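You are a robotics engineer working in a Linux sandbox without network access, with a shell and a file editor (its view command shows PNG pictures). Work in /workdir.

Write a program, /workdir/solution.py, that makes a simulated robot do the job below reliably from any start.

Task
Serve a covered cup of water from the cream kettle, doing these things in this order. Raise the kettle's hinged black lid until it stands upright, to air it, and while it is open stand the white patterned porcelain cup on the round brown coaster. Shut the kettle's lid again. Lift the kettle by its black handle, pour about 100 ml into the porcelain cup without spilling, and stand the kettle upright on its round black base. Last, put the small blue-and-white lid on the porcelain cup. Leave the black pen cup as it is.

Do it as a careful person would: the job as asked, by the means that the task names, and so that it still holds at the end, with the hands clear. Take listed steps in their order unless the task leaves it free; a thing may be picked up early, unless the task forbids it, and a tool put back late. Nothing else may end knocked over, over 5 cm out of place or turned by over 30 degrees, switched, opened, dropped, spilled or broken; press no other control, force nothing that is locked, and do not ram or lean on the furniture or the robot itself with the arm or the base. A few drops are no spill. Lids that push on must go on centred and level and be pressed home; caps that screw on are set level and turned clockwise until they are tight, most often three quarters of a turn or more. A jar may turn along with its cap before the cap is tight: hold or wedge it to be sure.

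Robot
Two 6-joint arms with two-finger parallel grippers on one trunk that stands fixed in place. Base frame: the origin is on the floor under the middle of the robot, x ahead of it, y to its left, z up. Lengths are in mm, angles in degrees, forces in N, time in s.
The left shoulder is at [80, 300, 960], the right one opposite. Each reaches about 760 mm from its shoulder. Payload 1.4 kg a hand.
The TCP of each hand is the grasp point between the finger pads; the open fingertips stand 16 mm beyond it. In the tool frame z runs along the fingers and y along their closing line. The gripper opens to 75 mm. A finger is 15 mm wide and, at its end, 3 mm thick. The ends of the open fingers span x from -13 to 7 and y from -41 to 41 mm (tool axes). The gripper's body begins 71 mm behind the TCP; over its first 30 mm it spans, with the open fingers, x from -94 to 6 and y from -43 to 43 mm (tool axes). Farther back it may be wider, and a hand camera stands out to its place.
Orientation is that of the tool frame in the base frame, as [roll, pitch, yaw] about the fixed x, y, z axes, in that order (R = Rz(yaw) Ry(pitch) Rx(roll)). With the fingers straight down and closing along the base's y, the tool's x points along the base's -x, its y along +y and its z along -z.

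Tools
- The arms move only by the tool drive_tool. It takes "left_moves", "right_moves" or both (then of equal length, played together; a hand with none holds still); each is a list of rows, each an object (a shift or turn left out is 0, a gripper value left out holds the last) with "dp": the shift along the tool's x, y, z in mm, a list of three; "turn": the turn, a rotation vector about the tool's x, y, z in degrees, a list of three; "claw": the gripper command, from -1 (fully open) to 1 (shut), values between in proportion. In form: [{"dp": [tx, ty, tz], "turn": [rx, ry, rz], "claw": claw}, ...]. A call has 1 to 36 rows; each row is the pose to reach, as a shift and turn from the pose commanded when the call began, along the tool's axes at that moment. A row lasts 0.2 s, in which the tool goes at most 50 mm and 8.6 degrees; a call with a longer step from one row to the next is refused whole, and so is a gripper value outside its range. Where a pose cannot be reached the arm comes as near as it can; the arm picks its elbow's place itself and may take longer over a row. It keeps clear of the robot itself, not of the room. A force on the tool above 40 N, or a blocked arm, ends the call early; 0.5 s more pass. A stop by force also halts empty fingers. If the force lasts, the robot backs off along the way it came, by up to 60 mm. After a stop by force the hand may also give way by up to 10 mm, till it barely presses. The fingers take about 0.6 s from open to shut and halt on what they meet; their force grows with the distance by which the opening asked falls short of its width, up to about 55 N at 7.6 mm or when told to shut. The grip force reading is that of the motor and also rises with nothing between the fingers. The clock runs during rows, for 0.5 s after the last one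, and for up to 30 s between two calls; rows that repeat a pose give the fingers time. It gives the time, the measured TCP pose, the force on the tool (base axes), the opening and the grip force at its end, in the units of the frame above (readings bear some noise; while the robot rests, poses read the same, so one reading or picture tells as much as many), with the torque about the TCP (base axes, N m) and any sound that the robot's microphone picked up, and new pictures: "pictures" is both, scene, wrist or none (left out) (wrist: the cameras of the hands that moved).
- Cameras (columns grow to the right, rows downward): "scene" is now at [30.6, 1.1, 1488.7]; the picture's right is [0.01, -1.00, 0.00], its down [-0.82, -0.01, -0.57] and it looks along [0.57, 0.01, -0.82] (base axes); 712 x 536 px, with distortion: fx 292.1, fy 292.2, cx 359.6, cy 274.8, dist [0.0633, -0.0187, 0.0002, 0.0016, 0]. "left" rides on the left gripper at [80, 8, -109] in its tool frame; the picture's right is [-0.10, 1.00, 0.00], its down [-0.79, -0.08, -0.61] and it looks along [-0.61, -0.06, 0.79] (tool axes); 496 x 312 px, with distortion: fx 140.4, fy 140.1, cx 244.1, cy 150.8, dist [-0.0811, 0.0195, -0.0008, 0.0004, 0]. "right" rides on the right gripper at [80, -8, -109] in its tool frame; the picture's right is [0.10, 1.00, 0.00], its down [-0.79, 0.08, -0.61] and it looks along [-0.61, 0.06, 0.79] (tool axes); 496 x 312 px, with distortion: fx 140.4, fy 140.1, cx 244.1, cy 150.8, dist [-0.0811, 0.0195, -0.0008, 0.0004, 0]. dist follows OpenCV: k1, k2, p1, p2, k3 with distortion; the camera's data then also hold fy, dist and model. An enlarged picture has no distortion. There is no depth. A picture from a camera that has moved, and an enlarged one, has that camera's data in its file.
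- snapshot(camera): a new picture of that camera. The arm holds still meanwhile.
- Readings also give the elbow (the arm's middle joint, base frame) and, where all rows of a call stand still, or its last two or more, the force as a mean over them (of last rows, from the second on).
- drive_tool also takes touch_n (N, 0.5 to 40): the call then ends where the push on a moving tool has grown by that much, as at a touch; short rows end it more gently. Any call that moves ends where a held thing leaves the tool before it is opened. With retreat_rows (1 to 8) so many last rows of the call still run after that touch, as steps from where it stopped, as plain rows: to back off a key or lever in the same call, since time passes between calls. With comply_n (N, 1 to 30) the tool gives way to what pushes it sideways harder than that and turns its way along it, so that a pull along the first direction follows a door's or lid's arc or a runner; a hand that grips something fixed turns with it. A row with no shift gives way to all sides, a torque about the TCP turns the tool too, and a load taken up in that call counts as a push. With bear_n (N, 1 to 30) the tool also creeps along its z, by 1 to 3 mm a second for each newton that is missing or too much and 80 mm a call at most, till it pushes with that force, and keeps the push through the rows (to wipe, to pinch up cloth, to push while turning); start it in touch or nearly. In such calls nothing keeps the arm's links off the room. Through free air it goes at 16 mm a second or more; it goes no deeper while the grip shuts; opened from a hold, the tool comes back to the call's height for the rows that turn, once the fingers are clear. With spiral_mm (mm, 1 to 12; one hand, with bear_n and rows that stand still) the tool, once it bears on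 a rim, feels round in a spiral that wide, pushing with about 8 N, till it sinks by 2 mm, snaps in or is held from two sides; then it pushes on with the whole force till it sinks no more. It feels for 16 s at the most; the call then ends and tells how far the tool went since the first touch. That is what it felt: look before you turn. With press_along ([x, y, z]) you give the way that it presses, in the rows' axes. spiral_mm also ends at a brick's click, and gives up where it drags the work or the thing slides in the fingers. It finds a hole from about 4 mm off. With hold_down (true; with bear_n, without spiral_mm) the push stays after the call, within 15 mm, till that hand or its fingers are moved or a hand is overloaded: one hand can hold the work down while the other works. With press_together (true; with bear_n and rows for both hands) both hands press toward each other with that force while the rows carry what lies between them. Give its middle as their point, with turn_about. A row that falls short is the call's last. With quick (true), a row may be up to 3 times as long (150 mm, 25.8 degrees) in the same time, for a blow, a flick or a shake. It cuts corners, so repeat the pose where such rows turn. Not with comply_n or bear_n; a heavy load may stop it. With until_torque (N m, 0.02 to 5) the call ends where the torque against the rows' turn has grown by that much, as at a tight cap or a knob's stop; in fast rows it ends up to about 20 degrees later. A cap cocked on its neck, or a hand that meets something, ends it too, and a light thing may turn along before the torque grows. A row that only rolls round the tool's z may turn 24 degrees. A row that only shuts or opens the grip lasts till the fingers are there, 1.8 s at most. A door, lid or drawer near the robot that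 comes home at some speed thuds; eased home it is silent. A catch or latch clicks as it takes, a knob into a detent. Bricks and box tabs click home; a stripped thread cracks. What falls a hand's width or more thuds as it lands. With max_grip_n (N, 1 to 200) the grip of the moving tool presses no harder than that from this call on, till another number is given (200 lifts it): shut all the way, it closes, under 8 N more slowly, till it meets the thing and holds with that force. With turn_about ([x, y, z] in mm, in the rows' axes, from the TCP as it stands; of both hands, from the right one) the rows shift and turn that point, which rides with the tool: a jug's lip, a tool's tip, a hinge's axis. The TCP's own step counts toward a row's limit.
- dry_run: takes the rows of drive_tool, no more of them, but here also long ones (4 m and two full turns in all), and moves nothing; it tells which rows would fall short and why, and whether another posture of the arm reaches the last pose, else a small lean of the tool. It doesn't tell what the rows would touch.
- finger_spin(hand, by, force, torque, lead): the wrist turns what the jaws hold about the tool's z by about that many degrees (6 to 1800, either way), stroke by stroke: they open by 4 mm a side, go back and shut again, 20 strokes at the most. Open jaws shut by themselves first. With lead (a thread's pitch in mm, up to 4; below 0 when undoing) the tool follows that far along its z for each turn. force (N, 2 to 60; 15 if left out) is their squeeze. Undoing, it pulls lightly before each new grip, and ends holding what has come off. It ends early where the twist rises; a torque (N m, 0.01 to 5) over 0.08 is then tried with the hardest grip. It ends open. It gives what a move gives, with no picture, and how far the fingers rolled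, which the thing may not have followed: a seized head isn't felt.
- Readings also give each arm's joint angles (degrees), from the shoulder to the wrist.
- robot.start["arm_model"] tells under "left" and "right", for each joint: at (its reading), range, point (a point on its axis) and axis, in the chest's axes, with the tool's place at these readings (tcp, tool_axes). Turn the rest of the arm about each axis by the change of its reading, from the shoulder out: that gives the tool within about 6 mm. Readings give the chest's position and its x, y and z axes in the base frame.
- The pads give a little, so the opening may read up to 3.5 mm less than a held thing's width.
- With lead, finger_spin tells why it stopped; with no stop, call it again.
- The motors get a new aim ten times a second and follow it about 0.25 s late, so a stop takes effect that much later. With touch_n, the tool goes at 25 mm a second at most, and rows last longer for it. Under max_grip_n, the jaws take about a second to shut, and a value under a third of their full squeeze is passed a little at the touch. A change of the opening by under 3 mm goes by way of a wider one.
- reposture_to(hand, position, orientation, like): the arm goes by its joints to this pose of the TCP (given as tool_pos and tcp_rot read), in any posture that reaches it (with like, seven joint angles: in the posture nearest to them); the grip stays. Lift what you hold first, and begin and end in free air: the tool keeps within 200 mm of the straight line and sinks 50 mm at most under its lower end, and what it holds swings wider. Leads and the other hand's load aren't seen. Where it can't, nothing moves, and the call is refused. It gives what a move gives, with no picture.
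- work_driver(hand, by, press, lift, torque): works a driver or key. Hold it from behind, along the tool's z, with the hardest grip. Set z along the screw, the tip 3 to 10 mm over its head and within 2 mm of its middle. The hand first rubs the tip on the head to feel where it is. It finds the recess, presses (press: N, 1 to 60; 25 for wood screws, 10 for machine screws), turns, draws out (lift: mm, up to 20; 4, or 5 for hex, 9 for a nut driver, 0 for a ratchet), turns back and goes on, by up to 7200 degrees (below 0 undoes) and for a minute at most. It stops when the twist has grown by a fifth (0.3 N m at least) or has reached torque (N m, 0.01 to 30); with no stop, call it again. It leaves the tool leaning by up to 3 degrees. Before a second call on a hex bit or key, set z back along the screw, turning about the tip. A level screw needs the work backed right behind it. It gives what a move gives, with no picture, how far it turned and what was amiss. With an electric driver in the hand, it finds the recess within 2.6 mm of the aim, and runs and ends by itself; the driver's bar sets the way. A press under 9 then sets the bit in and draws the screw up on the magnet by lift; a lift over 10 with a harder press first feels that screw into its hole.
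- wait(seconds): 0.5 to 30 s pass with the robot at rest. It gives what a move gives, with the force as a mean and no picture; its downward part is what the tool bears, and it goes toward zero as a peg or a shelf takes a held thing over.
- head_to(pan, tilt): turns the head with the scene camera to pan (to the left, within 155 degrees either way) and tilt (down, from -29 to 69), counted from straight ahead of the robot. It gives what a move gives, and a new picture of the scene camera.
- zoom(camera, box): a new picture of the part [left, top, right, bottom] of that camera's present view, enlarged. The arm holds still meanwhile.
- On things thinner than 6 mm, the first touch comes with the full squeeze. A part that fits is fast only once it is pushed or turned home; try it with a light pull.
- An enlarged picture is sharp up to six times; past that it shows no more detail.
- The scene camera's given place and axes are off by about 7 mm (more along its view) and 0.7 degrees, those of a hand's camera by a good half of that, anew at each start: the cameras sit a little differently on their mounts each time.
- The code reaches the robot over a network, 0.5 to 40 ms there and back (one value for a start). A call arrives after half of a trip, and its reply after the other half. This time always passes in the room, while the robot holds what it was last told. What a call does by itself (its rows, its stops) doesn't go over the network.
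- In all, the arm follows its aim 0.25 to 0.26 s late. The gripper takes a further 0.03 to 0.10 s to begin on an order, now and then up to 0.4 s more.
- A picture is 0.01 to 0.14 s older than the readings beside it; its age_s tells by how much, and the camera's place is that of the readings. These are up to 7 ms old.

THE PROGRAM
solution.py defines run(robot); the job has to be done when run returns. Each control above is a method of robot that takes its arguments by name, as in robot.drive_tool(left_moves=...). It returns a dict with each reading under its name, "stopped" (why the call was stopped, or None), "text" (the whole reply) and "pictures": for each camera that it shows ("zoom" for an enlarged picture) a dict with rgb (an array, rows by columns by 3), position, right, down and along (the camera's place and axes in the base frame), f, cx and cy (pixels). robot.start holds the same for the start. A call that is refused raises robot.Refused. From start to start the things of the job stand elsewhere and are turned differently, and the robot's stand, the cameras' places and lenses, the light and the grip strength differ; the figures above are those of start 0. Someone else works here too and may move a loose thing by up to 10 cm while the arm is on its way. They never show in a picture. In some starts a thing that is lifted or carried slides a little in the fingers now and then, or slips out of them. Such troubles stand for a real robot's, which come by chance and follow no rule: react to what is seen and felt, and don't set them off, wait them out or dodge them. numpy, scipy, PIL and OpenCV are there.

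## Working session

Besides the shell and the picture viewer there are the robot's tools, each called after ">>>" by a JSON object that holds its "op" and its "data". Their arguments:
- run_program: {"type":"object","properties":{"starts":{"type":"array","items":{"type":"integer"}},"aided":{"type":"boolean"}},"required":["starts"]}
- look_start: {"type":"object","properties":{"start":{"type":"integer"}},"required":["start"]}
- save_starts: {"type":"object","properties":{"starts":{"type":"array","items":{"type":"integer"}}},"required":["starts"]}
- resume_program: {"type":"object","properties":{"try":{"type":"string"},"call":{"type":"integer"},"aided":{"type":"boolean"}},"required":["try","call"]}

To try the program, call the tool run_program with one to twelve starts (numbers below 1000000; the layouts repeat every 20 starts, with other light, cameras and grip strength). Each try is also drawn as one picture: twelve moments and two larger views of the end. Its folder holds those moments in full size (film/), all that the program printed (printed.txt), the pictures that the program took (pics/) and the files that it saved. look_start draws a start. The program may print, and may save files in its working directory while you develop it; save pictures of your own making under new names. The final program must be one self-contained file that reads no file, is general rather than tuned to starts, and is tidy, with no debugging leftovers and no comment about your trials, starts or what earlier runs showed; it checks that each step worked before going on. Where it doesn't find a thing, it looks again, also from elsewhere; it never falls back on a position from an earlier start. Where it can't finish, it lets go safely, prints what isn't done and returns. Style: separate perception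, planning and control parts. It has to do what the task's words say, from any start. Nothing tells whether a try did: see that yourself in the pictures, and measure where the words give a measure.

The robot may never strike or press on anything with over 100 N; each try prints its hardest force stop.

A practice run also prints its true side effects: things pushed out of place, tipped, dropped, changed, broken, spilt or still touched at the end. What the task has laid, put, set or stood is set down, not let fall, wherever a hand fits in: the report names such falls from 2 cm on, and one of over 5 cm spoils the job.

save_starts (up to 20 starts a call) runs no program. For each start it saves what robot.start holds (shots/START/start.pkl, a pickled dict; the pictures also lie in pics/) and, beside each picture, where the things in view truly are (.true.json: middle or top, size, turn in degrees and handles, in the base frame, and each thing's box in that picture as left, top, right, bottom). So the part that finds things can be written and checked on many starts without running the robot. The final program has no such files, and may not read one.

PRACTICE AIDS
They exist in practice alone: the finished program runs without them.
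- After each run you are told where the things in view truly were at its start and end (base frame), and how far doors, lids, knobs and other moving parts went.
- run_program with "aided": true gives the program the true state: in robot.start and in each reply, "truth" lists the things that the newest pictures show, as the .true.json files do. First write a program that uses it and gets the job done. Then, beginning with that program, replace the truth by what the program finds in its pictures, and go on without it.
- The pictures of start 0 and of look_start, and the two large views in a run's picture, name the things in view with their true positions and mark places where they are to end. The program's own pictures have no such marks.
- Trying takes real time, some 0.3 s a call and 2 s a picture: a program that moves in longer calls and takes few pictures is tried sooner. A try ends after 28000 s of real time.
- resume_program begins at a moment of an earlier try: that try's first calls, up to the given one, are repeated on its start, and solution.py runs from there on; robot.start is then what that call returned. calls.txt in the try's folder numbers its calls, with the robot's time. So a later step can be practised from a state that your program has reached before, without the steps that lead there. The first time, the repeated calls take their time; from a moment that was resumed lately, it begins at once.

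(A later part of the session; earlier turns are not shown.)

```bash
cd /workdir; cat runs/030_*/res.txt; for s in 1 5 3; do echo == $s; grep -v '^    #' runs/030_start$s/log.txt | grep -B4 -m1 'IGNORED' | cut -c1-150; done; echo; grep -m2 close_up runs/030_start6/log.txt | cut -c1-150; grep -m3 -E 'calib|confirm kettle' runs/030_start6/log.txt | cut -c1-150; grep -B4 -A3 'mm apart' runs/030_start12/log.txt | cut -c1-140
```

```text
(-75, 0, 2) l [ 0.2  1.1 -1.5] [ 0.3  1.1 -1.4] [-0.3  0.8 -0.3] [-0.4  0.5  1.2] 23.9 23.9 23.7 56.9
(-75, 4, 12) r [2.7 0.9 8.2] [ 3.7  1.  10.1] [5.4 0.1 9.1] [-1.2  2.8  5.3] 24.8 24.1 23.8 50.2
(-81, 0, 7) r [-2.8  4.2 -6.5] [-3.8  5.  -8.5] [-1.3  1.7 -9.8] [-0.3 -3.8 -0.5] 25.6 25.2 24.6 53.5
(-81, 10, 12) r [-2.6  2.7 -4.9] [-3.5  3.2 -6.5] [-1.8  1.  -7.5] [-1.4 -3.1 -0.3] 24.8 24.4 23.9 54.4
(-74, -4, 7) r [-0.8  1.9  0.5] [-0.6  1.9  0.5] [0.3 1.  0.2] [ 2.2  0.4 -0.5] 23.9 23.7 23.7 54.3
== 1
d025 98.0 follow kettle 0.65/0.32 err [ 5.2  7.2 -3.1] [ 0.2  0.4 -0.3] moved [ 1.9 -0.8 -2. ] [-0.   0.1  0.1] tilt 30.3  2.1s 
d026 103.1 follow kettle 0.62/0.41 err [ 2.1  7.7 -0.4] [0.4 0.5 0.5] moved [-3.1  0.1  2.1] [-0.1  0.   0.7] tilt 15.1  2.0s 
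d027 108.1 follow kettle 0.63/0.58 err [ 4.   7.3 -1. ] [ 0.3 -0.1  0.1] moved [ 1.5 -0.7 -1.4] [-0.4  0.2  0. ] tilt 0.0  0.2s 
d028 117.0 follow kettle 0.65/0.54 err [ 6.2  4.2 -6.5] [-0.6 -0.7 -1.1] moved [ 4.2 -7.7 -3.7] [-0.8  0.8 -1.6] tilt 0.0  0.2s 
d029 117.0 follow kettle 0.14/0.70 err [ 16.  -39.3  13.1] [-21.   -1.1  -2.1] moved [ 26.  -69.7  47.9] [-1.1 20.3 -0.5] tilt 0.0 IGNORED 2.3s 
== 5
d024 86.7 follow kettle 0.72/0.57 err [-0.3  8.6 -2.4] [ 0.4 -0.2 -0.1] moved [ 1.9 -2.2 -1.2] [-0.4 -0.1 -0.1] tilt 45.1  0.2s 
d025 90.0 follow kettle 0.66/0.34 err [ 0.3  8.8 -3.8] [0.4 0.4 0.6] moved [ 2.7 -2.5 -2.8] [-0.2  0.3  0.5] tilt 30.9  2.0s 
d026 95.1 follow kettle 0.66/0.39 err [-1.9  9.2 -2.1] [0.6 0.4 0.4] moved [-1.8 -1.   0.8] [0.  0.1 0.1] tilt 15.3  0.2s 
d027 98.3 follow kettle 0.62/0.54 err [-5.9  8.6  3.7] [0.5 0.2 0.6] moved [-2.9  0.3  1.5] [-0.5 -0.   0.3] tilt 8.1  0.2s 
d028 107.5 follow kettle 0.46/0.55 err [-11.3  10.7   6.8] [1.  3.9 2.1] moved [ -5.1   5.1 -10.7] [ 3.7 -0.3  1.2] tilt 22.9 IGNORED 2.2s 
== 3
d024 101.8 follow kettle 0.80/0.52 err [ 4.3  5.9 -2.7] [ 0.  -0.1 -0.5] moved [-0.3 -0.5  1.2] [ 0.4  0.  -0.4] tilt 45.0  0.2s 
d025 105.1 follow kettle 0.71/0.51 err [ 6.4  5.4 -4.3] [-0.3  0.  -0.4] moved [ 3.4  0.4 -2. ] [-0.   0.1  0.2] tilt 30.1  0.2s 
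d026 108.5 follow kettle 0.68/0.33 err [ 6.5  6.3 -4.8] [-0.3  0.1 -0.5] moved [1.1 0.5 0.2] [-0.1  0.2 -0.4] tilt 15.4  2.0s 
d027 113.7 follow kettle 0.65/0.49 err [ 4.2  5.7 -1.1] [ 0.  -0.1 -0.3] moved [-1.3 -1.7  1.1] [-0.4 -0.2  0. ] tilt 7.2  0.2s 
d028 123.0 follow kettle 0.46/0.50 err [ 0.4 11.3  0.1] [0.6 1.7 1.1] moved [-3.4 10.1 -8.6] [ 2.1 -0.4  1.3] tilt 20.2 IGNORED 2.1s 

d010 27.7 close_up left kettle 0.27/0.69 moved [ 3.9 14.3 -0.8] [ 1.5 -0.6  0.5] 0.2s the left hand's camera does not find the kettle
d013 50.2 close_up left kettle 0.29/0.73 moved [ 5.4 13.8 -1. ] [1.5 0.3 0.4] 0.2s the left hand's camera does not find the kettle
d001 1.8 calibrate left 0.95/1.00 [-2.3 -2.5  0.3] 0.1s 
d002 5.9 calibrate right 0.96/1.00 [ 1.1 -1.7 -2.1] 0.1s 
d003 9.4 confirm kettle scene 0.80/1.00 at [715.5 265.1 788.5] lid 0 err [ 5.5 -4.9  8.5] [-0.2 -0.7 -0.3] 0.3s 
    #55 51.1 repo r [ 521.6  -16.1 1021.8] F [ 0.5  1.2 -9.5] w 24.5 50.2  
d015 51.1 follow kettle 0.64/0.58 err [-11.5  -1.9   1.2] [-0.   0.5 -0.6] moved [1.9 1.3 0.4] [ 0.4 -0.1 -0.1] tilt 0.5  0.1s 
    #58 52.1 repo r [ 521.1  -16.9 1025.4] F [  5.    5.6 -15.7] w 24.5 50.8  
    #59 52.9 repo r [ 521.5  -24.5 1039.7] F [  3.5   0.7 -13.1] w 35.7 7.0  
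>>> -75 0 2 the kettle is not in the fingers, which are 36 mm apart
d016 55.4 follow kettle 0.63/0.39 err [-13.8   0.7   2.7] [ 0.7  1.5 -0.6] moved [ 11.5  76.1 -18.7] [  6.8  29.5 -10.6] tilt 34.1  1.8s 
    #64 58.8 repo r [ 521.5  -22.1 1034.8] F [ 4.2  4.2 -8.9] w 28.0 49.4  
    #65 59.6 repo r [ 521.9  -18.9 1036.4] F [ 0.5 -0.4 -9.8] w 28.0 49.6  
--
    #120 112.0 repo r [540.3 -16.4 991.9] F [  0.4  -0.5 -14.7] w 24.8 49.6  
    #121 112.8 repo r [ 540.9  -17.2 1001.4] F [ -0.9   0.1 -14.3] w 24.8 49.5  
d027 112.8 follow kettle 0.73/0.45 err [-15.2  -0.9   3.7] [0.2 0.9 0.8] moved [-4.5  5.3 -4.4] [-1.4  0.7 -0.9] tilt 1.7  0.1s 
    #123 113.7 repo r [ 539.2  -20.5 1014.6] F [ 5.6  7.  -9. ] w 35.7 41.6  
>>> -75 13 2 the kettle is not in the fingers, which are 36 mm apart
d028 116.2 follow kettle 0.68/0.41 err [-15.    0.2   3.6] [ 0.3 -0.1  4.1] moved [ -2.1  32.6 -15.8] [ 1.6 14.1 -2.3] tilt 13.2  2.0s 
    #128 119.3 repo r [ 539.   -20.5 1011.9] F [ 1.3  2.  -9.7] w 29.4 50.3  
    #129 120.0 repo r [ 538.6  -18.8 1032. ] F [ -4.3  -5.1 -13.4] w 29.4 50.1  
```

```bash
cd /workdir && wc -l src/*.py && cat src/f_job.py
```

```text
  182 src/a_geometry.py
  131 src/b_shapes.py
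  146 src/c1_outlines.py
  199 src/c2_fitting.py
  196 src/c3_eyes.py
  280 src/d_planning.py
  167 src/e_control.py
  337 src/f_job.py
 1638 total
# ======================================================================================
# The job
# ======================================================================================

class Handling(NamedTuple):
    opening: float
    force: float
    widths: tuple  # the least and the most that the gripper reads with a sound hold
    weight: float
    centre: tuple  # of the weight, in the thing's frame


HANDLING = {
    "kettle lid": Handling(48, 12, (10, 30), 0.0, (0, 0, 0)),
    "cup": Handling(40, 25, (2.5, 14), 2.2, (0, 0, 40)),
    "kettle": Handling(46, 200, (17, 34), 11.5, (-16, 0, 70)),
    "cup lid": Handling(44, 20, (8, 22), 0.8, (0, 0, 10)),
}
PORTION, ENOUGH = 100.0, 88.0  # ml
LOW_CARRY, KETTLE_CARRY = (20, 35, 60, 110, 135), (50, 75, 125)  # heights to choose from


class Hold:
    """A thing in a hand. It ties the hand's readings to where the head sees the thing."""

    def __init__(self, arm, name, grip):
        self.arm, self.name, self.grip = arm, name, grip
        self.shift, self.twist = np.zeros(3), np.eye(3)

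    def hand_for(self, thing):
        hand = thing @ self.grip
        return Pose(hand.p - self.shift, self.twist.T @ hand.R)

    def thing_at(self, hand):
        return Pose(hand.p + self.shift, self.twist @ hand.R) @ self.grip.inverse()

    @property
    def pose(self):
        return self.thing_at(self.arm.pose)

    def seen_at(self, thing):
        hand, read = thing @ self.grip, self.arm.pose
        self.shift, self.twist = hand.p - read.p, hand.R @ read.R.T

    def slid_to(self, thing):
        """Like seen_at, but a change of the thing's slant, or a jump, is put down to the grip."""
        grip = thing.inverse() @ self.pose @ self.grip
        self.grip = grip if norm(grip.p - self.grip.p) > 16 else Pose(self.grip.p, grip.R)
        self.seen_at(thing)

    def is_sound(self):
        least, most = HANDLING[self.name].widths
        return least < self.arm.width < most

    def check(self):
        if not self.is_sound():
            raise Trouble(f"the {self.name} is not in the fingers, which are {self.arm.width:.0f} mm apart")


class Step(NamedTuple):
    what: str
    needs: tuple
    act: Callable
    done: Callable


class Job:
    TRIES = 6

    def __init__(self, robot):
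        self.link = Link(robot)
        self.arms = {side: Arm(self.link, side) for side in SIDES}
        self.eyes = Eyes(self.link)
        self.scene = self.grasp = self.hold = self.origin = None
        self.aired, self.served = False, 0.0
        self.steps = [
            Step("raise the kettle's lid", ("kettle",), lambda: self.swing_lid(LID_OPEN + 3),
                 lambda: self.aired or self.scene.lid_angle > 74),
            Step("stand the cup on the coaster", ("cup", "coaster"), lambda: self.transfer(plan_cup),
                 lambda: self.scene.seated("cup")),
            Step("shut the kettle's lid", ("kettle",), lambda: self.swing_lid(-1),
                 lambda: self.aired and self.scene.lid_angle < 4),
            Step("pour the water", ("kettle", "cup"), self.serve, lambda: self.served > ENOUGH),
            Step("stand the kettle on its base", ("kettle", "base"), self.serve, lambda: self.scene.seated("kettle")),
            Step("put the lid on the cup", ("cup lid", "cup"), lambda: self.transfer(plan_cup_lid),
                 lambda: self.scene.seated("cup lid"))]

    def do(self):
        """Work on the first step that the cameras don't show to be done, till there is none."""
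        tries, left = Counter(), self.steps
        try:
            self.get_ready()
            while left := self.steps_left():
                tries[left[0].what] += 1
                if tries[left[0].what] > self.TRIES:
                    raise Trouble(f"{self.TRIES} tries to {left[0].what} failed")
                self.attempt(left[0])
        except Trouble as trouble:
            print(f"Stopped, because {trouble}. Not done: {'; '.join(step.what for step in left)}.")
        else:
            print(f"Done: the covered cup holds about {self.served:.0f} ml.")

    def steps_left(self):
        self.aired = self.aired or (self.scene.lid_angle > 74 and self.scene.seated("cup"))
        return [step for step in self.steps if not step.done()]

    def attempt(self, step):
        try:
            for name in step.needs:
                self.look_for(name)
            step.act()
        except Trouble as trouble:
            print(f"While trying to {step.what}: {trouble}.")
        self.put_back()
        self.withdraw()
        self.scene = self.eyes.survey(self.scene)

    def get_ready(self):
        for side, arm in self.arms.items():
            arm.move(arm.goal.shifted(100 * UP), step=30)
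            seen = self.eyes.calibrate(side)
            arm.move(PARKED[side], step=30)
            if not seen:
                self.eyes.calibrate(side)
        self.scene = self.eyes.first_survey()

    def look_for(self, name):
        """Make sure that a thing's place is known: what the head misses, a hand seeks from the side."""
        for side in SIDES:
            if name not in self.scene.things:
                self.travel(side, LOOKOUTS[side])
                self.scene = self.eyes.search_aside(side, name, self.scene)
                self.travel(side, PARKED[side])
        if name not in self.scene.things:
            raise Trouble(f"the {name} is not to be seen")

    def has_moved(self, name):
        """Look at a thing again, and tell whether it has left its place."""
        scene = self.scene_now()
        before, self.scene = scene.things.get(name), self.eyes.find(name, scene)
        if name not in self.scene.things:
            raise Trouble(f"the {name} is not to be seen")
        return before is None or apart(before.p, self.scene.things[name].p) > 12

    def scene_now(self):
        return self.scene.having(self.hold.name, self.hold.pose) if self.hold else self.scene

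    # ---- taking, carrying and letting go

    def travel(self, side, goal):
        """Move an empty hand."""
        self.arms[side].follow(free_way(Room(self.scene_now(), side), self.arms[side].goal, goal))

    def take(self, grasp):
        """Close in on a thing under the hand's camera and grip it. Gives the hold."""
        arm, name, handling = self.arms[grasp.side], grasp.target, HANDLING[grasp.target]
        whole = "kettle" if name == "kettle lid" else name
        arm.open(handling.opening)
        self.travel(grasp.side, grasp.before(self.scene.frame(name)))
        if self.has_moved(whole):
            raise Trouble(f"the {whole} has been moved")
        self.grasp, self.origin, seen = grasp, self.scene.frame(name), self.scene
        for part, leeway in ((0.6, 36), (0.25, 12), (0.0, 9)):
            pose = self.eyes.close_up(grasp.side, whole, seen.things[whole], leeway, seen.lid_angle)
            seen = seen.having(whole, pose)
            arm.reach(within_reach(grasp, self.origin, seen.frame(name)) @ Pose(part * grasp.approach))
        arm.shut(handling.force)
        hold = Hold(arm, name, seen.frame(name).inverse() @ arm.goal)
        hold.check()
        hold.seen_at(self.origin)
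        return hold

    def pick_up(self, grasp, height):
        hold = self.hold = self.take(grasp)
        handling = HANDLING[hold.name]
        hold.arm.bear(handling.weight, hold.grip.inverse().at(handling.centre))
        self.convey([self.origin.shifted(height * UP)], step=10)
        self.observe()

    def observe(self):
        """See how the held thing lies in the fingers, and where that puts it."""
        hold = self.hold
        hold.check()
        if hold.name == "kettle":
            guesses = [hold.pose @ hold.grip @ grip.inverse() for grip in slipped_grips(hold.name, hold.grip)]
            seen = self.eyes.follow(hold.name, guesses, self.scene)
            if seen is None:
                raise Trouble("the kettle is not seen in the hand")
            hold.slid_to(seen)
        else:
            hold.grip = self.eyes.grip(hold.arm.side, hold.name, hold.grip)
            hold.seen_at(self.eyes.follow(hold.name, [hold.pose], self.scene) or hold.pose)

    def align(self):
        """Observe, and place a small thing by the support that its own hand's camera sees below it."""
        self.observe()
        hold, support = self.hold, self.scene.under(self.hold.pose.p, self.hold.name)
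        if support and hold.name != "kettle":
            held, below = hold.arm.pose @ hold.grip.inverse(), self.scene.things[support]
            guess = held @ hold.pose.inverse() @ below
            seen = self.eyes.close_up(hold.arm.side, support, guess, 27, others={hold.name: held})
            hold.seen_at(below @ seen.inverse() @ held)

    def convey(self, stops, step=20, turn=4, settle=True):
        """Take the held thing through these poses; a heavy one step by step, with an eye on it."""
        hold, arm, count = self.hold, self.hold.arm, 0
        if arm.laden:
            while stops:
                way, width, count = subdivide([hold.thing_at(arm.goal), stops[0]], step, turn), arm.width, count + 1
                arm.step(hold.hand_for(way[0]))
                stops = stops[len(way) == 1:]
                if abs(arm.width - width) > 0.8 or count % 4 == 0:
                    self.observe()
        else:
            arm.follow([hold.hand_for(pose) for pose in subdivide([hold.thing_at(arm.goal), *stops], step, turn)])
        hold.check()
        if settle:
            arm.settle()

    def carry(self, end):
        hold = self.hold
        heights = KETTLE_CARRY if hold.arm.laden else LOW_CARRY
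        room = Room(self.scene, hold.arm.side, held=hold.name)
        self.convey(carry_way(room, hold.name, hold.pose, end, hold.hand_for, heights)[1:])

    def set_down(self, goal):
        """From a little above the goal."""
        hold, arm = self.hold, self.hold.arm
        for height in (14, 8):
            self.align()
            self.convey([goal.shifted(height * UP)], step=8)
        for pose in subdivide([goal.shifted(8 * UP), goal.shifted(-4 * UP)], 5, 4):
            arm.step(hold.hand_for(pose), learn=False)
        arm.bear(0.0, sink=10 * arm.laden)
        self.scene, self.hold = self.scene.having(hold.name, goal), None

    def put_on_support(self, turn_for):
        """Carry the held thing over its support, which may be moved meanwhile, and set it down there."""
        name = self.hold.name
        support = SUPPORTS[name][0]
        self.has_moved(support)
        for _ in range(4):
            turn = turn_for(self.scene.seat(name))
            self.carry(Pose(self.scene.seat(name) + 28 * UP, turn))
            self.observe()
            if not self.has_moved(support):
                return self.set_down(Pose(self.scene.seat(name), turn))
        raise Trouble(f"the {support} does not stay in place")

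    def put_back(self):
        """Return whatever is still held to where it was taken from, or else stand it down where it is."""
        for home in (True, True, False):
            if self.hold and self.hold.is_sound():
                try:
                    self.observe()
                    pose = self.hold.pose.upright()
                    goal = self.origin if home else Pose(np.append(pose.p[:2], DESK), pose.R)
                    self.carry(goal.shifted(28 * UP))
                    self.set_down(goal)
                except Trouble as trouble:
                    print(f"While putting the {self.hold.name} back: {trouble}.")
        self.hold = None

    def withdraw(self):
        """Open, back away and park."""
        if self.grasp:
            arm, grasp, self.grasp = self.arms[self.grasp.side], self.grasp, None
            arm.relax()
            arm.open(HANDLING[grasp.target].opening)
            with suppress(Trouble):
                arm.move(arm.goal @ Pose(grasp.approach), step=15)
        for side in 2 * SIDES:
            if self.arms[side].goal.gap(PARKED[side])[0] > 30:
                with suppress(Trouble):
                    self.travel(side, PARKED[side])

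    # ---- the steps

    def swing_lid(self, angle):
        hold = self.take(plan_knob(self.scene))
        kettle = self.scene.things["kettle"]
        angles = np.linspace(self.scene.lid_angle, angle, 22)[1:]
        hold.arm.follow([hold.hand_for(lid_pose(kettle, now)) for now in angles])
        hold.arm.settle()
        self.scene = self.scene._replace(lid_angle=angle)

    def transfer(self, plan):
        """Move a small thing on to its support."""
        grasp, goal = plan(self.scene)
        self.pick_up(grasp, 20)
        self.put_on_support(lambda seat: goal.R)

    def serve(self):
        """Lift the kettle, pour what the cup lacks, and stand the kettle on its base."""
        self.pick_up(plan_handle(self.scene, self.served <= ENOUGH), 45)
        side, hand_for = self.hold.arm.side, self.hold.hand_for
        for _ in range(3):
            if self.served <= ENOUGH:
                self.pour(*plan_pour(self.scene, side, hand_for))
        self.put_on_support(lambda seat: best(stand_options(self.scene, side, hand_for, seat), "reach the base").R)

    def pour(self, bearing, lookout):
        cup, side = self.scene.things["cup"], self.hold.arm.side
        self.carry(pouring(cup, bearing, 0))
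        self.observe()
        if self.has_moved("cup"):
            raise Trouble("the cup has been moved")
        camera = "scene" if lookout is None else other_side(side)
        try:
            if lookout is not None:
                self.travel(camera, lookout)
            self.served = self.eyes.water(camera, self.scene_now())
            self.convey([pouring(cup, bearing, tilt) for tilt in (30, 60, 72)])
            self.meter(camera, lambda tilt: pouring(cup, bearing, tilt), 72)
            self.served = self.eyes.water(camera, self.scene_now())
        finally:
            tilt = angle_between(self.hold.pose.R[:, 2], UP)
            self.convey([pouring(cup, bearing, back) for back in (60, 30, 0) if back <= tilt])
            self.observe()
            if lookout is not None:
                self.travel(camera, PARKED[camera])

    def meter(self, camera, pose_at, tilt):
        """Tip the kettle ever more slowly as the cup fills, allowing for the water that is on its way."""
        while tilt < 90:
            self.observe()
            before, self.served = self.served, self.eyes.water(camera, self.scene_now())
            lack = PORTION - self.served - max(0, self.served - before)
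            if lack < 3:
                return self.convey([pose_at(tilt - 8), pose_at(60)])
            tilt += np.clip(lack / 40, 0.2, 1)
            self.convey([pose_at(tilt)], settle=False)
        raise Trouble("no more water is seen to reach the cup")


def run(robot):
    Job(robot).do()
```

```bash
cd /workdir && cat src/e_control.py && cat build.sh && cat dev/hook_log.py
```

```text
# ======================================================================================
# Control
# ======================================================================================

class Link:
    """The robot's calls, with the latest readings kept."""

    def __init__(self, robot):
        self.robot, self.reading = robot, robot.start

    def call(self, name, **arguments):
        try:
            reply = getattr(self.robot, name)(**arguments)
        except self.robot.Refused as refusal:
            raise Trouble(f"{name} was refused: {refusal}") from None
        if "left_tool_pos" in reply:
            self.reading = reply
        return reply

    def hand(self, side):
        angles = self.reading[side + "_tcp_rot"]
        return Pose(np.array(self.reading[side + "_tool_pos"], float),
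                    Rotation.from_euler("xyz", angles, degrees=True).as_matrix())

    def width(self, side):
        return self.reading[side + "_width"]


class Arm:
    """One arm. Its joints are springs with friction, so each command leads its goal by both."""

    STIFFNESS = np.radians([80, 80, 80, 10, 10, 10])  # N m per degree
    FRICTION = np.array([0.25, 0.7, 0.65, 0.5, 0.3, 0.35])  # degrees of lead that start a joint

    def __init__(self, link, side):
        self.link, self.side, self.chain = link, side, CHAINS[side]
        self.goal = self.sent = self.pose
        self.sense, self.trim = np.zeros(6), np.zeros(6)
        self.weight, self.centre = 0.0, np.zeros(3)

    @property
    def pose(self):
        return self.link.hand(self.side)

    @property
    def width(self):
        return self.link.width(self.side)

    @property
    def laden(self):
        return self.weight > 5

    def sag(self, q):
        return self.chain.torques(q, self.weight, self.centre) / self.STIFFNESS

    def friction(self, q):
        return self.FRICTION + 0.05 * abs(self.sag(q))

    def lead(self, q):
        return self.sag(q) + self.sense * self.friction(q)

    def aim(self, goal):
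        """The command that takes the hand on to this goal."""
        q, room = self.chain.solve(goal)
        if room < -1:
            raise Trouble(f"the {self.side} arm does not reach")
        self.sense = np.clip(self.sense + 4 * (q - self.chain.joints(self.goal)) / self.FRICTION, -1, 1)
        self.goal = goal
        return self.command(q + self.lead(q) + self.trim)

    def command(self, q):
        low = np.maximum(self.chain.LOW + 0.3, [-999, -999, self.chain.BEND + 4, -999, -999, -999])
        return self.chain.pose(np.clip(q, low, self.chain.HIGH - 0.3))

    def jump(self, command):
        """Go by the joints. Unlike rows, this allows for the sag under a heavy load."""
        reply = self.link.call("reposture_to", hand=self.side, position=command.p.tolist(),
                               orientation=Rotation.from_matrix(command.R).as_euler("xyz", degrees=True).tolist())
        self.sent = command
        self.check(reply)

    def rows(self, commands, claw=None, **options):
        commands = subdivide([self.sent] + commands, 45, 8)
        for first in range(0, len(commands), 36):
            part = [self.sent.inverse() @ command for command in commands[first:first + 36]]
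            moves = [{"dp": row.p.tolist(), "turn": turn_of(row.R).tolist()} for row in part]
            if claw is not None:
                moves = [dict(move, claw=claw) for move in moves]
            reply = self.link.call("drive_tool", **{self.side + "_moves": moves}, **options)
            self.sent = self.sent @ part[-1]
            self.check(reply)

    def check(self, reply):
        if reply["stopped"] or "out of reach" in reply["text"]:
            self.goal = self.sent = self.pose
            self.sense, self.trim = np.zeros(6), np.zeros(6)
            raise Trouble(reply["stopped"] or f"the {self.side} arm fell short")

    def send(self, commands):
        if self.laden:
            for command in commands:
                self.jump(command)
        else:
            self.rows(commands)

    def follow(self, way):
        """Along these poses, easing out at the end."""
        before = ([self.goal] + way)[-2]
        way = way[:-1] + [before.towards(way[-1], part) for part in (0.55, 0.85, 1)]
        self.send([self.aim(pose) for pose in way])

    def move(self, *stops, step=20, turn=5):
        self.follow(subdivide([self.goal, *stops], step, turn))

    def step(self, goal, learn=True):
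        """One short step under load, learning from the joints that slid what the load model misses."""
        before = self.chain.joints(self.pose)
        self.jump(self.aim(goal))
        q = self.chain.joints(self.pose)
        sliding = (q - before) * self.sense > 0.12
        missed = self.chain.joints(self.sent) - q - self.lead(q) - self.trim
        self.trim = self.trim + 0.3 * learn * sliding * missed

    def settle(self, distance=1.5, angle=0.6, tries=6):
        """Nudge the joints till the hand reads what it should."""
        goal, last = self.chain.joints(self.goal), None
        for _ in range(tries):
            off, turned = self.pose.gap(self.goal)
            if off < distance and turned < angle:
                break
            q, sent = self.chain.joints(self.pose), self.chain.joints(self.sent)
            push = np.sign(goal - q) * (abs(goal - q) > 0.06)
            stuck = 0 if last is None else abs(q - last) < 0.03
            sense = np.where(push != 0, push, self.sense)
            nudge = abs(push) * (goal - q) + (0.7 * (sense - self.sense) + 0.4 * stuck * push) * self.friction(goal)
            self.sense, last = sense, q
            self.send([self.command(sent + part * nudge) for part in (0.5, 1)])
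        if self.weight:
            q = self.chain.joints(self.pose)
            self.trim = self.chain.joints(self.sent) - q - self.lead(q)

    def reach(self, *stops, **options):
        self.move(*stops, **options)
        self.settle()

    def bear(self, weight, centre=None, sink=0.0):
        """Take up a load, or hand it back to its support, without moving it."""
        self.centre = self.centre if centre is None else centre
        start, trim, goal = self.weight, self.trim, self.goal
        count = int(abs(weight - start) / 3) + 1
        for part in np.arange(1, count + 1) / count:
            self.weight, self.trim = start + part * (weight - start), (1 - part) * trim
            self.jump(self.aim(goal.shifted(-part * sink * UP)))

    def relax(self):
        """Rest where the hand is now."""
        self.goal, self.weight = self.pose, 0.0
        self.sense, self.trim = np.zeros(6), np.zeros(6)
        self.jump(self.goal)

    def open(self, width):
        self.rows([self.sent] * 2, claw=1 - 2 * width / 75)

    def shut(self, force):
        self.rows([self.sent] * 2, claw=1.0, max_grip_n=force)


#!/bin/bash
cd /workdir; cat src/*.py > solution.py
for h in "$@"; do cat dev/hook_$h.py >> solution.py; done


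# ---------------------------------------------------------------- dev: records what the eyes saw
import pickle,time as _time
np.set_printoptions(precision=1, suppress=True, linewidth=200)
LOGF=open('log.txt','w')
def say(*a): print(*a,file=LOGF,flush=True)
TNAME={'cup':'porcelain cup','base':'kettle base'}
KPTS={('kettle','centre'):(-31,0,98),('kettle','handles'):(-125,0,113),('kettle lid','pivot'):(-62,0,199),('kettle switch','pivot'):(-36,63,22)}
def true_things(truth):
    T={t['name']:t for t in truth}; out={}; a=[];b=[]; pts=dict(KPTS)
    if 'kettle lid' in T:
        out['angle']=T['kettle lid']['now']
        pts[('kettle lid','handles')]=lid_pose(Pose(np.zeros(3)),out['angle']).at(KNOB)
    for (n,k),v in pts.items():
        if n in T and k in T[n]: a.append(v); b.append(np.ravel(T[n][k]))
    if len(a)>=3:
        a=np.array(a,float); b=np.array(b,float)
        R=Rotation.align_vectors(b-b.mean(0),a-a.mean(0))[0].as_matrix()
        out['kettle']=Pose(b.mean(0)-R@a.mean(0),R)
    for n,h in (('cup',42.5),('cup lid',16),('coaster',4),('pen cup',56)):
        t=T.get(TNAME.get(n,n))
        if t: out[n]=Pose(np.array(t['centre'])-h*UP); out[n+' tilt']=t.get('tilt',0)
    if 'kettle base' in T:
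        t=T['kettle base']; out['base']=Pose(np.append(t.get('top',t.get('centre'))[:2],780.))
    return out
def plain(v):
    if isinstance(v,Pose): return ('Pose',v.p,v.R)
    if isinstance(v,Scene): return ('Scene',plain(v.things),v.lid_angle,v.eye)
    if isinstance(v,dict): return {k:plain(x) for k,x in v.items()}
    if isinstance(v,list): return [plain(x) for x in v]
    return v
TRUTH={}; PICS=[]; FITS=[]; COUNT=[0,0]
_call=Link.call
def call(s,name,**kw):
    try: r=_call(s,name,**kw)
    except Trouble as e: say('    #refused',name,e); raise
    COUNT[1]+=1
    if 'truth' in r: TRUTH.update(true_things(r['truth']))
    if name=='zoom': PICS.append(r['pictures']['zoom'])
    elif name not in('head_to','snapshot','wait'):
        side=kw.get('hand') or ('left' if 'left_moves' in kw else 'right')
        ex=[l for l in r['text'].split('\n') if not l.startswith(('t:','left_','right_','chest','head','left joints','right joints','stops so')) and l.strip()]
        say('    #%d'%COUNT[1],r['t'],name[:4],side[0],np.array(r[side+'_tool_pos']),'F',np.array(r[side+'_contact_force']),'w',r[side+'_width'],r[side+'_finger_force'],r['stopped'] or '',ex or '')
    return r
Link.call=call
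_refine=refine
def refine(*a,**k):
    f=_refine(*a,**k); FITS.append(f); return f
def wrap(method):
    inner=getattr(Eyes,method)
    def outer(s,*a,**k):
        n0=len(PICS); del FITS[:]; res=err=None; t=_time.process_time()
        try: res=inner(s,*a,**k)
        except Trouble as e: err=e
        t=_time.process_time()-t; COUNT[0]+=1
        pics=[{q:(cv2.imencode('.png',v)[1] if q=='rgb' else v) for q,v in p.items()} for p in PICS[n0:]]; del PICS[:]
        rd={q:v for q,v in s.link.reading.items() if q not in('pictures','truth','text')}
        pickle.dump(dict(kind=method,pics=pics,truth=plain(TRUTH),reading=rd,args=plain(list(a)),kw=plain(k),res=plain(res),shifts=dict(s.shifts)),open('d%03d_%s.pkl'%(COUNT[0],method),'wb'))
        f=(FITS[-1] if method=='confirm' and a[0]=='kettle' else max(FITS,key=lambda f:f.score)) if FITS else Fit(0.,Pose(np.zeros(3)),0.)
        out=['d%03d'%COUNT[0],rd['t'],method]+[x for x in a if isinstance(x,str)]+['%.2f/%.2f'%(f.score,f.share)]
        name=a[0] if method in('confirm','follow') else a[1] if method in('close_up','grip') else None
        if method=='confirm':
            out+=['at',f.pose.p]+(['NO'] if res is None else ['lid %.0f'%res.lid_angle] if name=='kettle' else [])
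        if method in('confirm','follow') and name in TRUTH: out+=['err',f.pose.p-TRUTH[name].p]+([turn_of(f.pose.R@TRUTH[name].R.T)] if name=='kettle' else [])
        if method=='follow': out+=['moved',f.pose.p-a[1][0].p,turn_of(a[1][0].R.T@f.pose.R),'tilt %.1f'%angle_between(f.pose.R[:,2],UP),'IGNORED' if res is None else '']
        if method=='close_up':
            H=s.link.hand(a[0]); out+=['moved',f.pose.at(a[2].inverse().at(H.p))-H.p,turn_of(f.pose.R@a[2].R.T)]
        if method=='grip' and res: out+=['tcp',res.p,'turn',turn_of(res.R@a[2].R.T),'w',s.link.width(a[0])]
        if method=='calibrate': out+=[s.shifts[a[0]]]
        if method=='water':
            if 'kettle' in TRUTH: out+=['tilt %.1f'%angle_between(TRUTH['kettle'].R[:,2],UP)]
            out+=[res]
        say(*out,'%.1fs'%t,err or '')
        if err: raise err
        return res
    setattr(Eyes,method,outer)
for _m in ('calibrate','confirm','close_up','grip','follow','water'): wrap(_m)
_print=print
def print(*a,**k):
    _print(*a,**k)
    if 'file' not in k: _print('>>>',*a,file=LOGF,flush=True)
```

```bash
cd /workdir && cat src/a_geometry.py src/b_shapes.py
```

```text
"""Serve a covered cup of water from the kettle.

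The parts, in order: geometry, the known shapes, perception, planning, control, and the job itself.
Lengths are in mm, angles in degrees and forces in N, in the robot's base frame unless noted.
"""
from collections import Counter
from contextlib import suppress
from itertools import product
from typing import Callable, NamedTuple

import cv2
import numpy as np
from scipy.spatial.transform import Rotation


class Trouble(Exception):
    """A step did not go as planned."""


# ======================================================================================
# Geometry
# ======================================================================================

X, Y, UP = np.eye(3)
SIDES = ("left", "right")
norm = np.linalg.norm


def other_side(side):
    return SIDES[1 - SIDES.index(side)]


def unit(v):
    return v / norm(v, axis=-1, keepdims=True)


def matrix(turn):
    return cv2.Rodrigues(np.radians(np.asarray(turn, float)))[0]


def turn_of(R):
    return Rotation.from_matrix(R).as_rotvec(degrees=True)


def rot(axis, angle):
    return matrix(axis * angle)


def sin(angle):
    return np.sin(np.radians(angle))


def cos(angle):
    return np.cos(np.radians(angle))


def flat(bearing):
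    """Level unit vectors at these bearings."""
    return np.stack([cos(bearing), sin(bearing), np.zeros(np.shape(bearing))], -1)


def bearing_of(v):
    return np.degrees(np.arctan2(v[1], v[0]))


def angle_between(a, b):
    return np.degrees(np.arccos(np.clip(a @ b, -1, 1)))


def apart(a, b):
    """Level distance between two points."""
    return norm((a - b)[..., :2], axis=-1)


class Pose(NamedTuple):
    p: np.ndarray
    R: np.ndarray = np.eye(3)

    def __matmul__(self, other):
        return Pose(self.at(other.p), self.R @ other.R)

    def at(self, points):
        return np.asarray(points, float) @ self.R.T + self.p

    def inverse(self):
        return Pose(-self.R.T @ self.p, self.R.T)

    def shifted(self, shift):
        return Pose(self.p + shift, self.R)

    def backed(self, distance):
        return self.shifted(-distance * self.R[:, 2])

    def turned(self, R, centre):
        return Pose(centre + R @ (self.p - centre), R @ self.R)

    def gap(self, other):
        """Distance and angle to another pose."""
        return norm(other.p - self.p), norm(turn_of(other.R @ self.R.T))

    def towards(self, other, part):
        turn = turn_of(other.R @ self.R.T)
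        return Pose(self.p + part * (other.p - self.p), matrix(part * turn) @ self.R)

    def upright(self):
        return Pose(self.p, rot(UP, bearing_of(self.R[:, 1]) - 90))


def subdivide(poses, step, turn):
    """The way through these poses, without the first, in steps of limited length and angle."""
    way = []
    for a, b in zip(poses, poses[1:]):
        distance, angle = a.gap(b)
        count = int(max(distance / step, angle / turn)) + 1
        way += [a.towards(b, (i + 1) / count) for i in range(count)]
    return way


def tool_axes(heading, pitch, roll=0.0):
    """Fingers along a heading and pitched down; with no roll they close level, camera below."""
    return rot(UP, heading) @ rot(Y, pitch + 90) @ rot(UP, roll)


class Chain:
    """Kinematics of one arm: azimuth, shoulder, elbow, wrist pitch, wrist yaw, roll."""

    UPPER, FORE, LINK, HAND, OFFSET, NECK, BEND = 264.0, 252.2, 74.0, 166.3, 44.0, 20.0, 13.8
    LOW = np.array([-148, -88, 2, -88, -88, -118.0])
    HIGH = np.array([148, 118, 175, 88, 88, 118.0])

    def __init__(self, side):
        self.sign = 1 if side == "left" else -1
        self.root = np.array([60.0, 300.0 * self.sign, 960.0])

    def solve(self, pose):
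        """Joint angles for a tool pose, and the room (mm) that is left to the arm's limits."""
        x, z = pose.R[:, 0], pose.R[:, 2]
        wrist = pose.p - self.OFFSET * x - self.HAND * z - self.root
        azimuth = bearing_of(wrist)
        out = flat(azimuth)
        link = np.degrees(np.arctan2(z @ out, z[2])) % 360
        a, b = wrist @ out - self.NECK - self.LINK * sin(link), wrist[2] - self.LINK * cos(link)
        span = np.hypot(a, b)
        fold = (span ** 2 - self.UPPER ** 2 - self.FORE ** 2) / (2 * self.UPPER * self.FORE)
        fold = np.degrees(np.arccos(np.clip(fold, -1, 1)))
        lean = np.arctan2(self.FORE * sin(fold), self.UPPER + self.FORE * cos(fold))
        shoulder, elbow = np.degrees(np.arctan2(a, b) - lean), fold + self.BEND
        plain = cos(link) * out - sin(link) * UP
        roll = np.degrees(np.arctan2(-pose.R[:, 1] @ plain, x @ plain))
        yaw = 90 - angle_between(z, flat(azimuth + 90))
        q = np.array([azimuth, shoulder, elbow, link - shoulder - elbow, yaw, roll])
        return q, min(self.UPPER + self.FORE - span, 2 * (q - self.LOW).min(), 2 * (self.HIGH - q).min())

    def joints(self, pose):
        return self.solve(pose)[0]

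    def room(self, pose):
        return self.solve(pose)[1]

    def skeleton(self, q):
        """Shoulder, elbow, wrist pitch joint and wrist yaw joint."""
        out = flat(q[0])
        slopes = np.array([90, q[1], q[1] + q[2] - self.BEND, q[1:4].sum()])[:, None]
        lengths = np.array([self.NECK, self.UPPER, self.FORE, self.LINK])[:, None]
        return self.root + np.cumsum(lengths * (sin(slopes) * out + cos(slopes) * UP), axis=0)

    def pose(self, q):
        R = rot(UP, q[0]) @ rot(Y, q[1:4].sum()) @ rot(X, -q[4]) @ rot(UP, q[5])
        return Pose(self.skeleton(q)[-1] + R @ [self.OFFSET, 0, self.HAND], R)

    def torques(self, q, weight, centre):
        """Joint torques (N m) that hold a weight whose centre is given in the tool frame."""
        shoulder, elbow, pitch, yaw = self.skeleton(q)
        pose, across = self.pose(q), flat(q[0] + 90)
        axes = np.array([UP, across, across, across, -rot(across, q[1:4].sum()) @ flat(q[0]), pose.R[:, 2]])
        levers = pose.at(centre) - np.array([self.root, shoulder, elbow, pitch, yaw, yaw])
        return weight * np.cross(axes, levers)[:, 2] / 1000


CHAINS = {side: Chain(side) for side in SIDES}


# ======================================================================================
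# The known shapes. A thing's frame has its origin at the middle of its foot; the
# kettle's x axis points to its spout.
# ======================================================================================

DESK = 780.0
CUP_RADIUS, CUP_BORE, CUP_HEIGHT = 37.75, 33.6, 85.0
CUP_LID_RADIUS, CUP_LID_HEIGHT = 39.8, 32.0
COASTER_RADIUS, COASTER_HEIGHT = 63.5, 8.0
BASE_RADIUS, BASE_HEIGHT, BASE_FLOOR = 90.4, 22.0, 16.5
PEN_CUP_RADIUS, PEN_CUP_HEIGHT = 36.0, 106.0
KETTLE_RADIUS = 78.0
LIP = np.array([77.0, 0.0, 194.0])
HINGE = np.array([-62.0, 0.0, 199.0])
KNOB = np.array([12.6, 0.0, 221.8])
TOP_BAR = np.array([-75.0, 0.0, 178.0])
LID_OPEN = 82.0

# What each thing is to be stood on, with that support's radius and height, and how far off centre will do.
SUPPORTS = {"cup": ("coaster", COASTER_RADIUS, COASTER_HEIGHT, 18),
            "kettle": ("base", BASE_RADIUS, BASE_FLOOR, 12),
            "cup lid": ("cup", CUP_RADIUS, CUP_HEIGHT, 6)}

# Upright cylinders (x, y, radius, height) that enclose each standing thing.
POSTS = {
    "kettle": [(0, 0, 80, 90), (0, 0, 72, 165), (0, 0, 64, 204), (13, 0, 13, 228), (66, 0, 14, 196),
               (-92, 0, 14, 191), (-122, 0, 16, 182), (-50, 88, 20, 30)],
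    "cup": [(0, 0, 39, CUP_HEIGHT)],
    "cup lid": [(0, 0, 40, 18), (0, 0, 10, CUP_LID_HEIGHT)],
    "coaster": [(0, 0, COASTER_RADIUS, COASTER_HEIGHT)],
    "base": [(0, 0, BASE_RADIUS, BASE_HEIGHT)],
    "pen cup": [(0, 0, 38, PEN_CUP_HEIGHT)],
}
OPEN_LID_POSTS = [(-62, 0, 40, 300), (-52, 45, 20, 300), (-52, -45, 20, 300)]


def ring(radius, height, count):
    return flat(np.arange(count) * 360 / count) * radius + height * UP


def balls(points, radius):
    return np.column_stack([points, np.broadcast_to(radius, len(points))])


def placed(pose, shape):
    return balls(pose.at(shape[:, :3]), shape[:, 3])


# Balls (x, y, z, radius) that fill whatever moves.
BALLS = {
    "kettle": np.vstack([[(0, 0, 78, 74), (0, 0, 138, 67), (62, 0, 184, 14), (13, 0, 220, 13),
                          (-55, 92, 24, 16), (-120, 0, 60, 20), (-122, 0, 110, 18), (-115, 0, 160, 22)],
                         balls(ring(64, 14, 12), 14), balls(ring(48, 190, 10), 14)]),
    "cup": np.vstack([[(0, 0, 46, 38)], balls(ring(20, 8, 6), 8), balls(ring(30, 77, 8), 8)]),
    "cup lid": np.vstack([[(0, 0, 16, 16)], balls(ring(31, 9, 14), 9), balls(ring(19, 11, 8), 9)]),
}
FINGERS = np.array([(x, sign * y, z, r) for sign in (1, -1)
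                    for x, y, z, r in ((0, 22, 8, 8), (-12, 24, -16, 18), (-32, 26, -48, 28))])
PALM = np.array([(-64, 28, -86, 34), (-64, -28, -86, 34), (-22, 28, -86, 32), (-22, -28, -86, 32),
                 (-44, 0, -122, 38), (-44, 0, -166, 42), (-88, 0, -166, 36)], float)


def camera_mount(side):
    return np.array([80.0, 8.0 * CHAINS[side].sign, -109.0])


def hand_balls(side):
    """The gripper's body and the camera on its stalk."""
    return np.vstack([PALM, balls(camera_mount(side) - np.outer((70, 52, 34, 18, 0), X), (8, 8, 8, 8, 19))])


def arm_balls(side, pose):
    """The whole arm but for its fingers."""
    chain = CHAINS[side]
    shoulder, elbow, pitch, yaw = chain.skeleton(chain.joints(pose))
    parts = np.linspace(0.15, 0.85, 6)[:, None]
    return np.vstack([placed(pose, hand_balls(side)),
                      balls([shoulder, elbow, pitch, (pitch + yaw) / 2], [55, 62, 42, 40]),
                      balls(shoulder + parts * (elbow - shoulder), 40),
                      balls(elbow + parts * (pitch - elbow), np.linspace(48, 32, 6))])


def hidden(eye, points, shape):
    """Which of the points these balls hide from the eye."""
    sight = eye - points
    offset = shape[None, :, :3] - points[:, None]
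    part = np.clip(np.einsum("pbk,pk->pb", offset, sight) / (sight ** 2).sum(1)[:, None], 0, 1)
    return (norm(offset - part[..., None] * sight[:, None], axis=2) < shape[:, 3]).any(1)


def lid_pose(kettle, angle):
    """The kettle's frame, carried along with its lid when that is raised."""
    return kettle @ Pose(np.zeros(3)).turned(rot(Y, -angle), HINGE)


class Scene(NamedTuple):
    """Where the things stand, how far the kettle's lid is raised, and where the head is."""
    things: dict
    lid_angle: float
    eye: np.ndarray

    def frame(self, name):
        return lid_pose(self.things["kettle"], self.lid_angle) if name == "kettle lid" else self.things[name]

    def having(self, name, pose):
        return self._replace(things={**self.things, name: pose})

    def without(self, name):
        return self._replace(things={other: pose for other, pose in self.things.items() if other != name})

    def shifted(self, shift):
        return self._replace(things={name: pose.shifted(shift) for name, pose in self.things.items()})

    def under(self, point, name):
        """What the named thing would rest on at this point; None is the desk."""
        support, radius, _, _ = SUPPORTS[name]
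        return support if support in self.things and apart(point, self.things[support].p) < radius else None

    def seat(self, name):
        """Where the named thing's foot belongs."""
        support, _, height, _ = SUPPORTS[name]
        return self.things[support].p + height * UP

    def seated(self, name):
        support, _, _, tolerance = SUPPORTS[name]
        if name not in self.things or support not in self.things:
            return False
        off = self.things[name].p - self.seat(name)
        return norm(off[:2]) < tolerance and abs(off[2]) < 10
```

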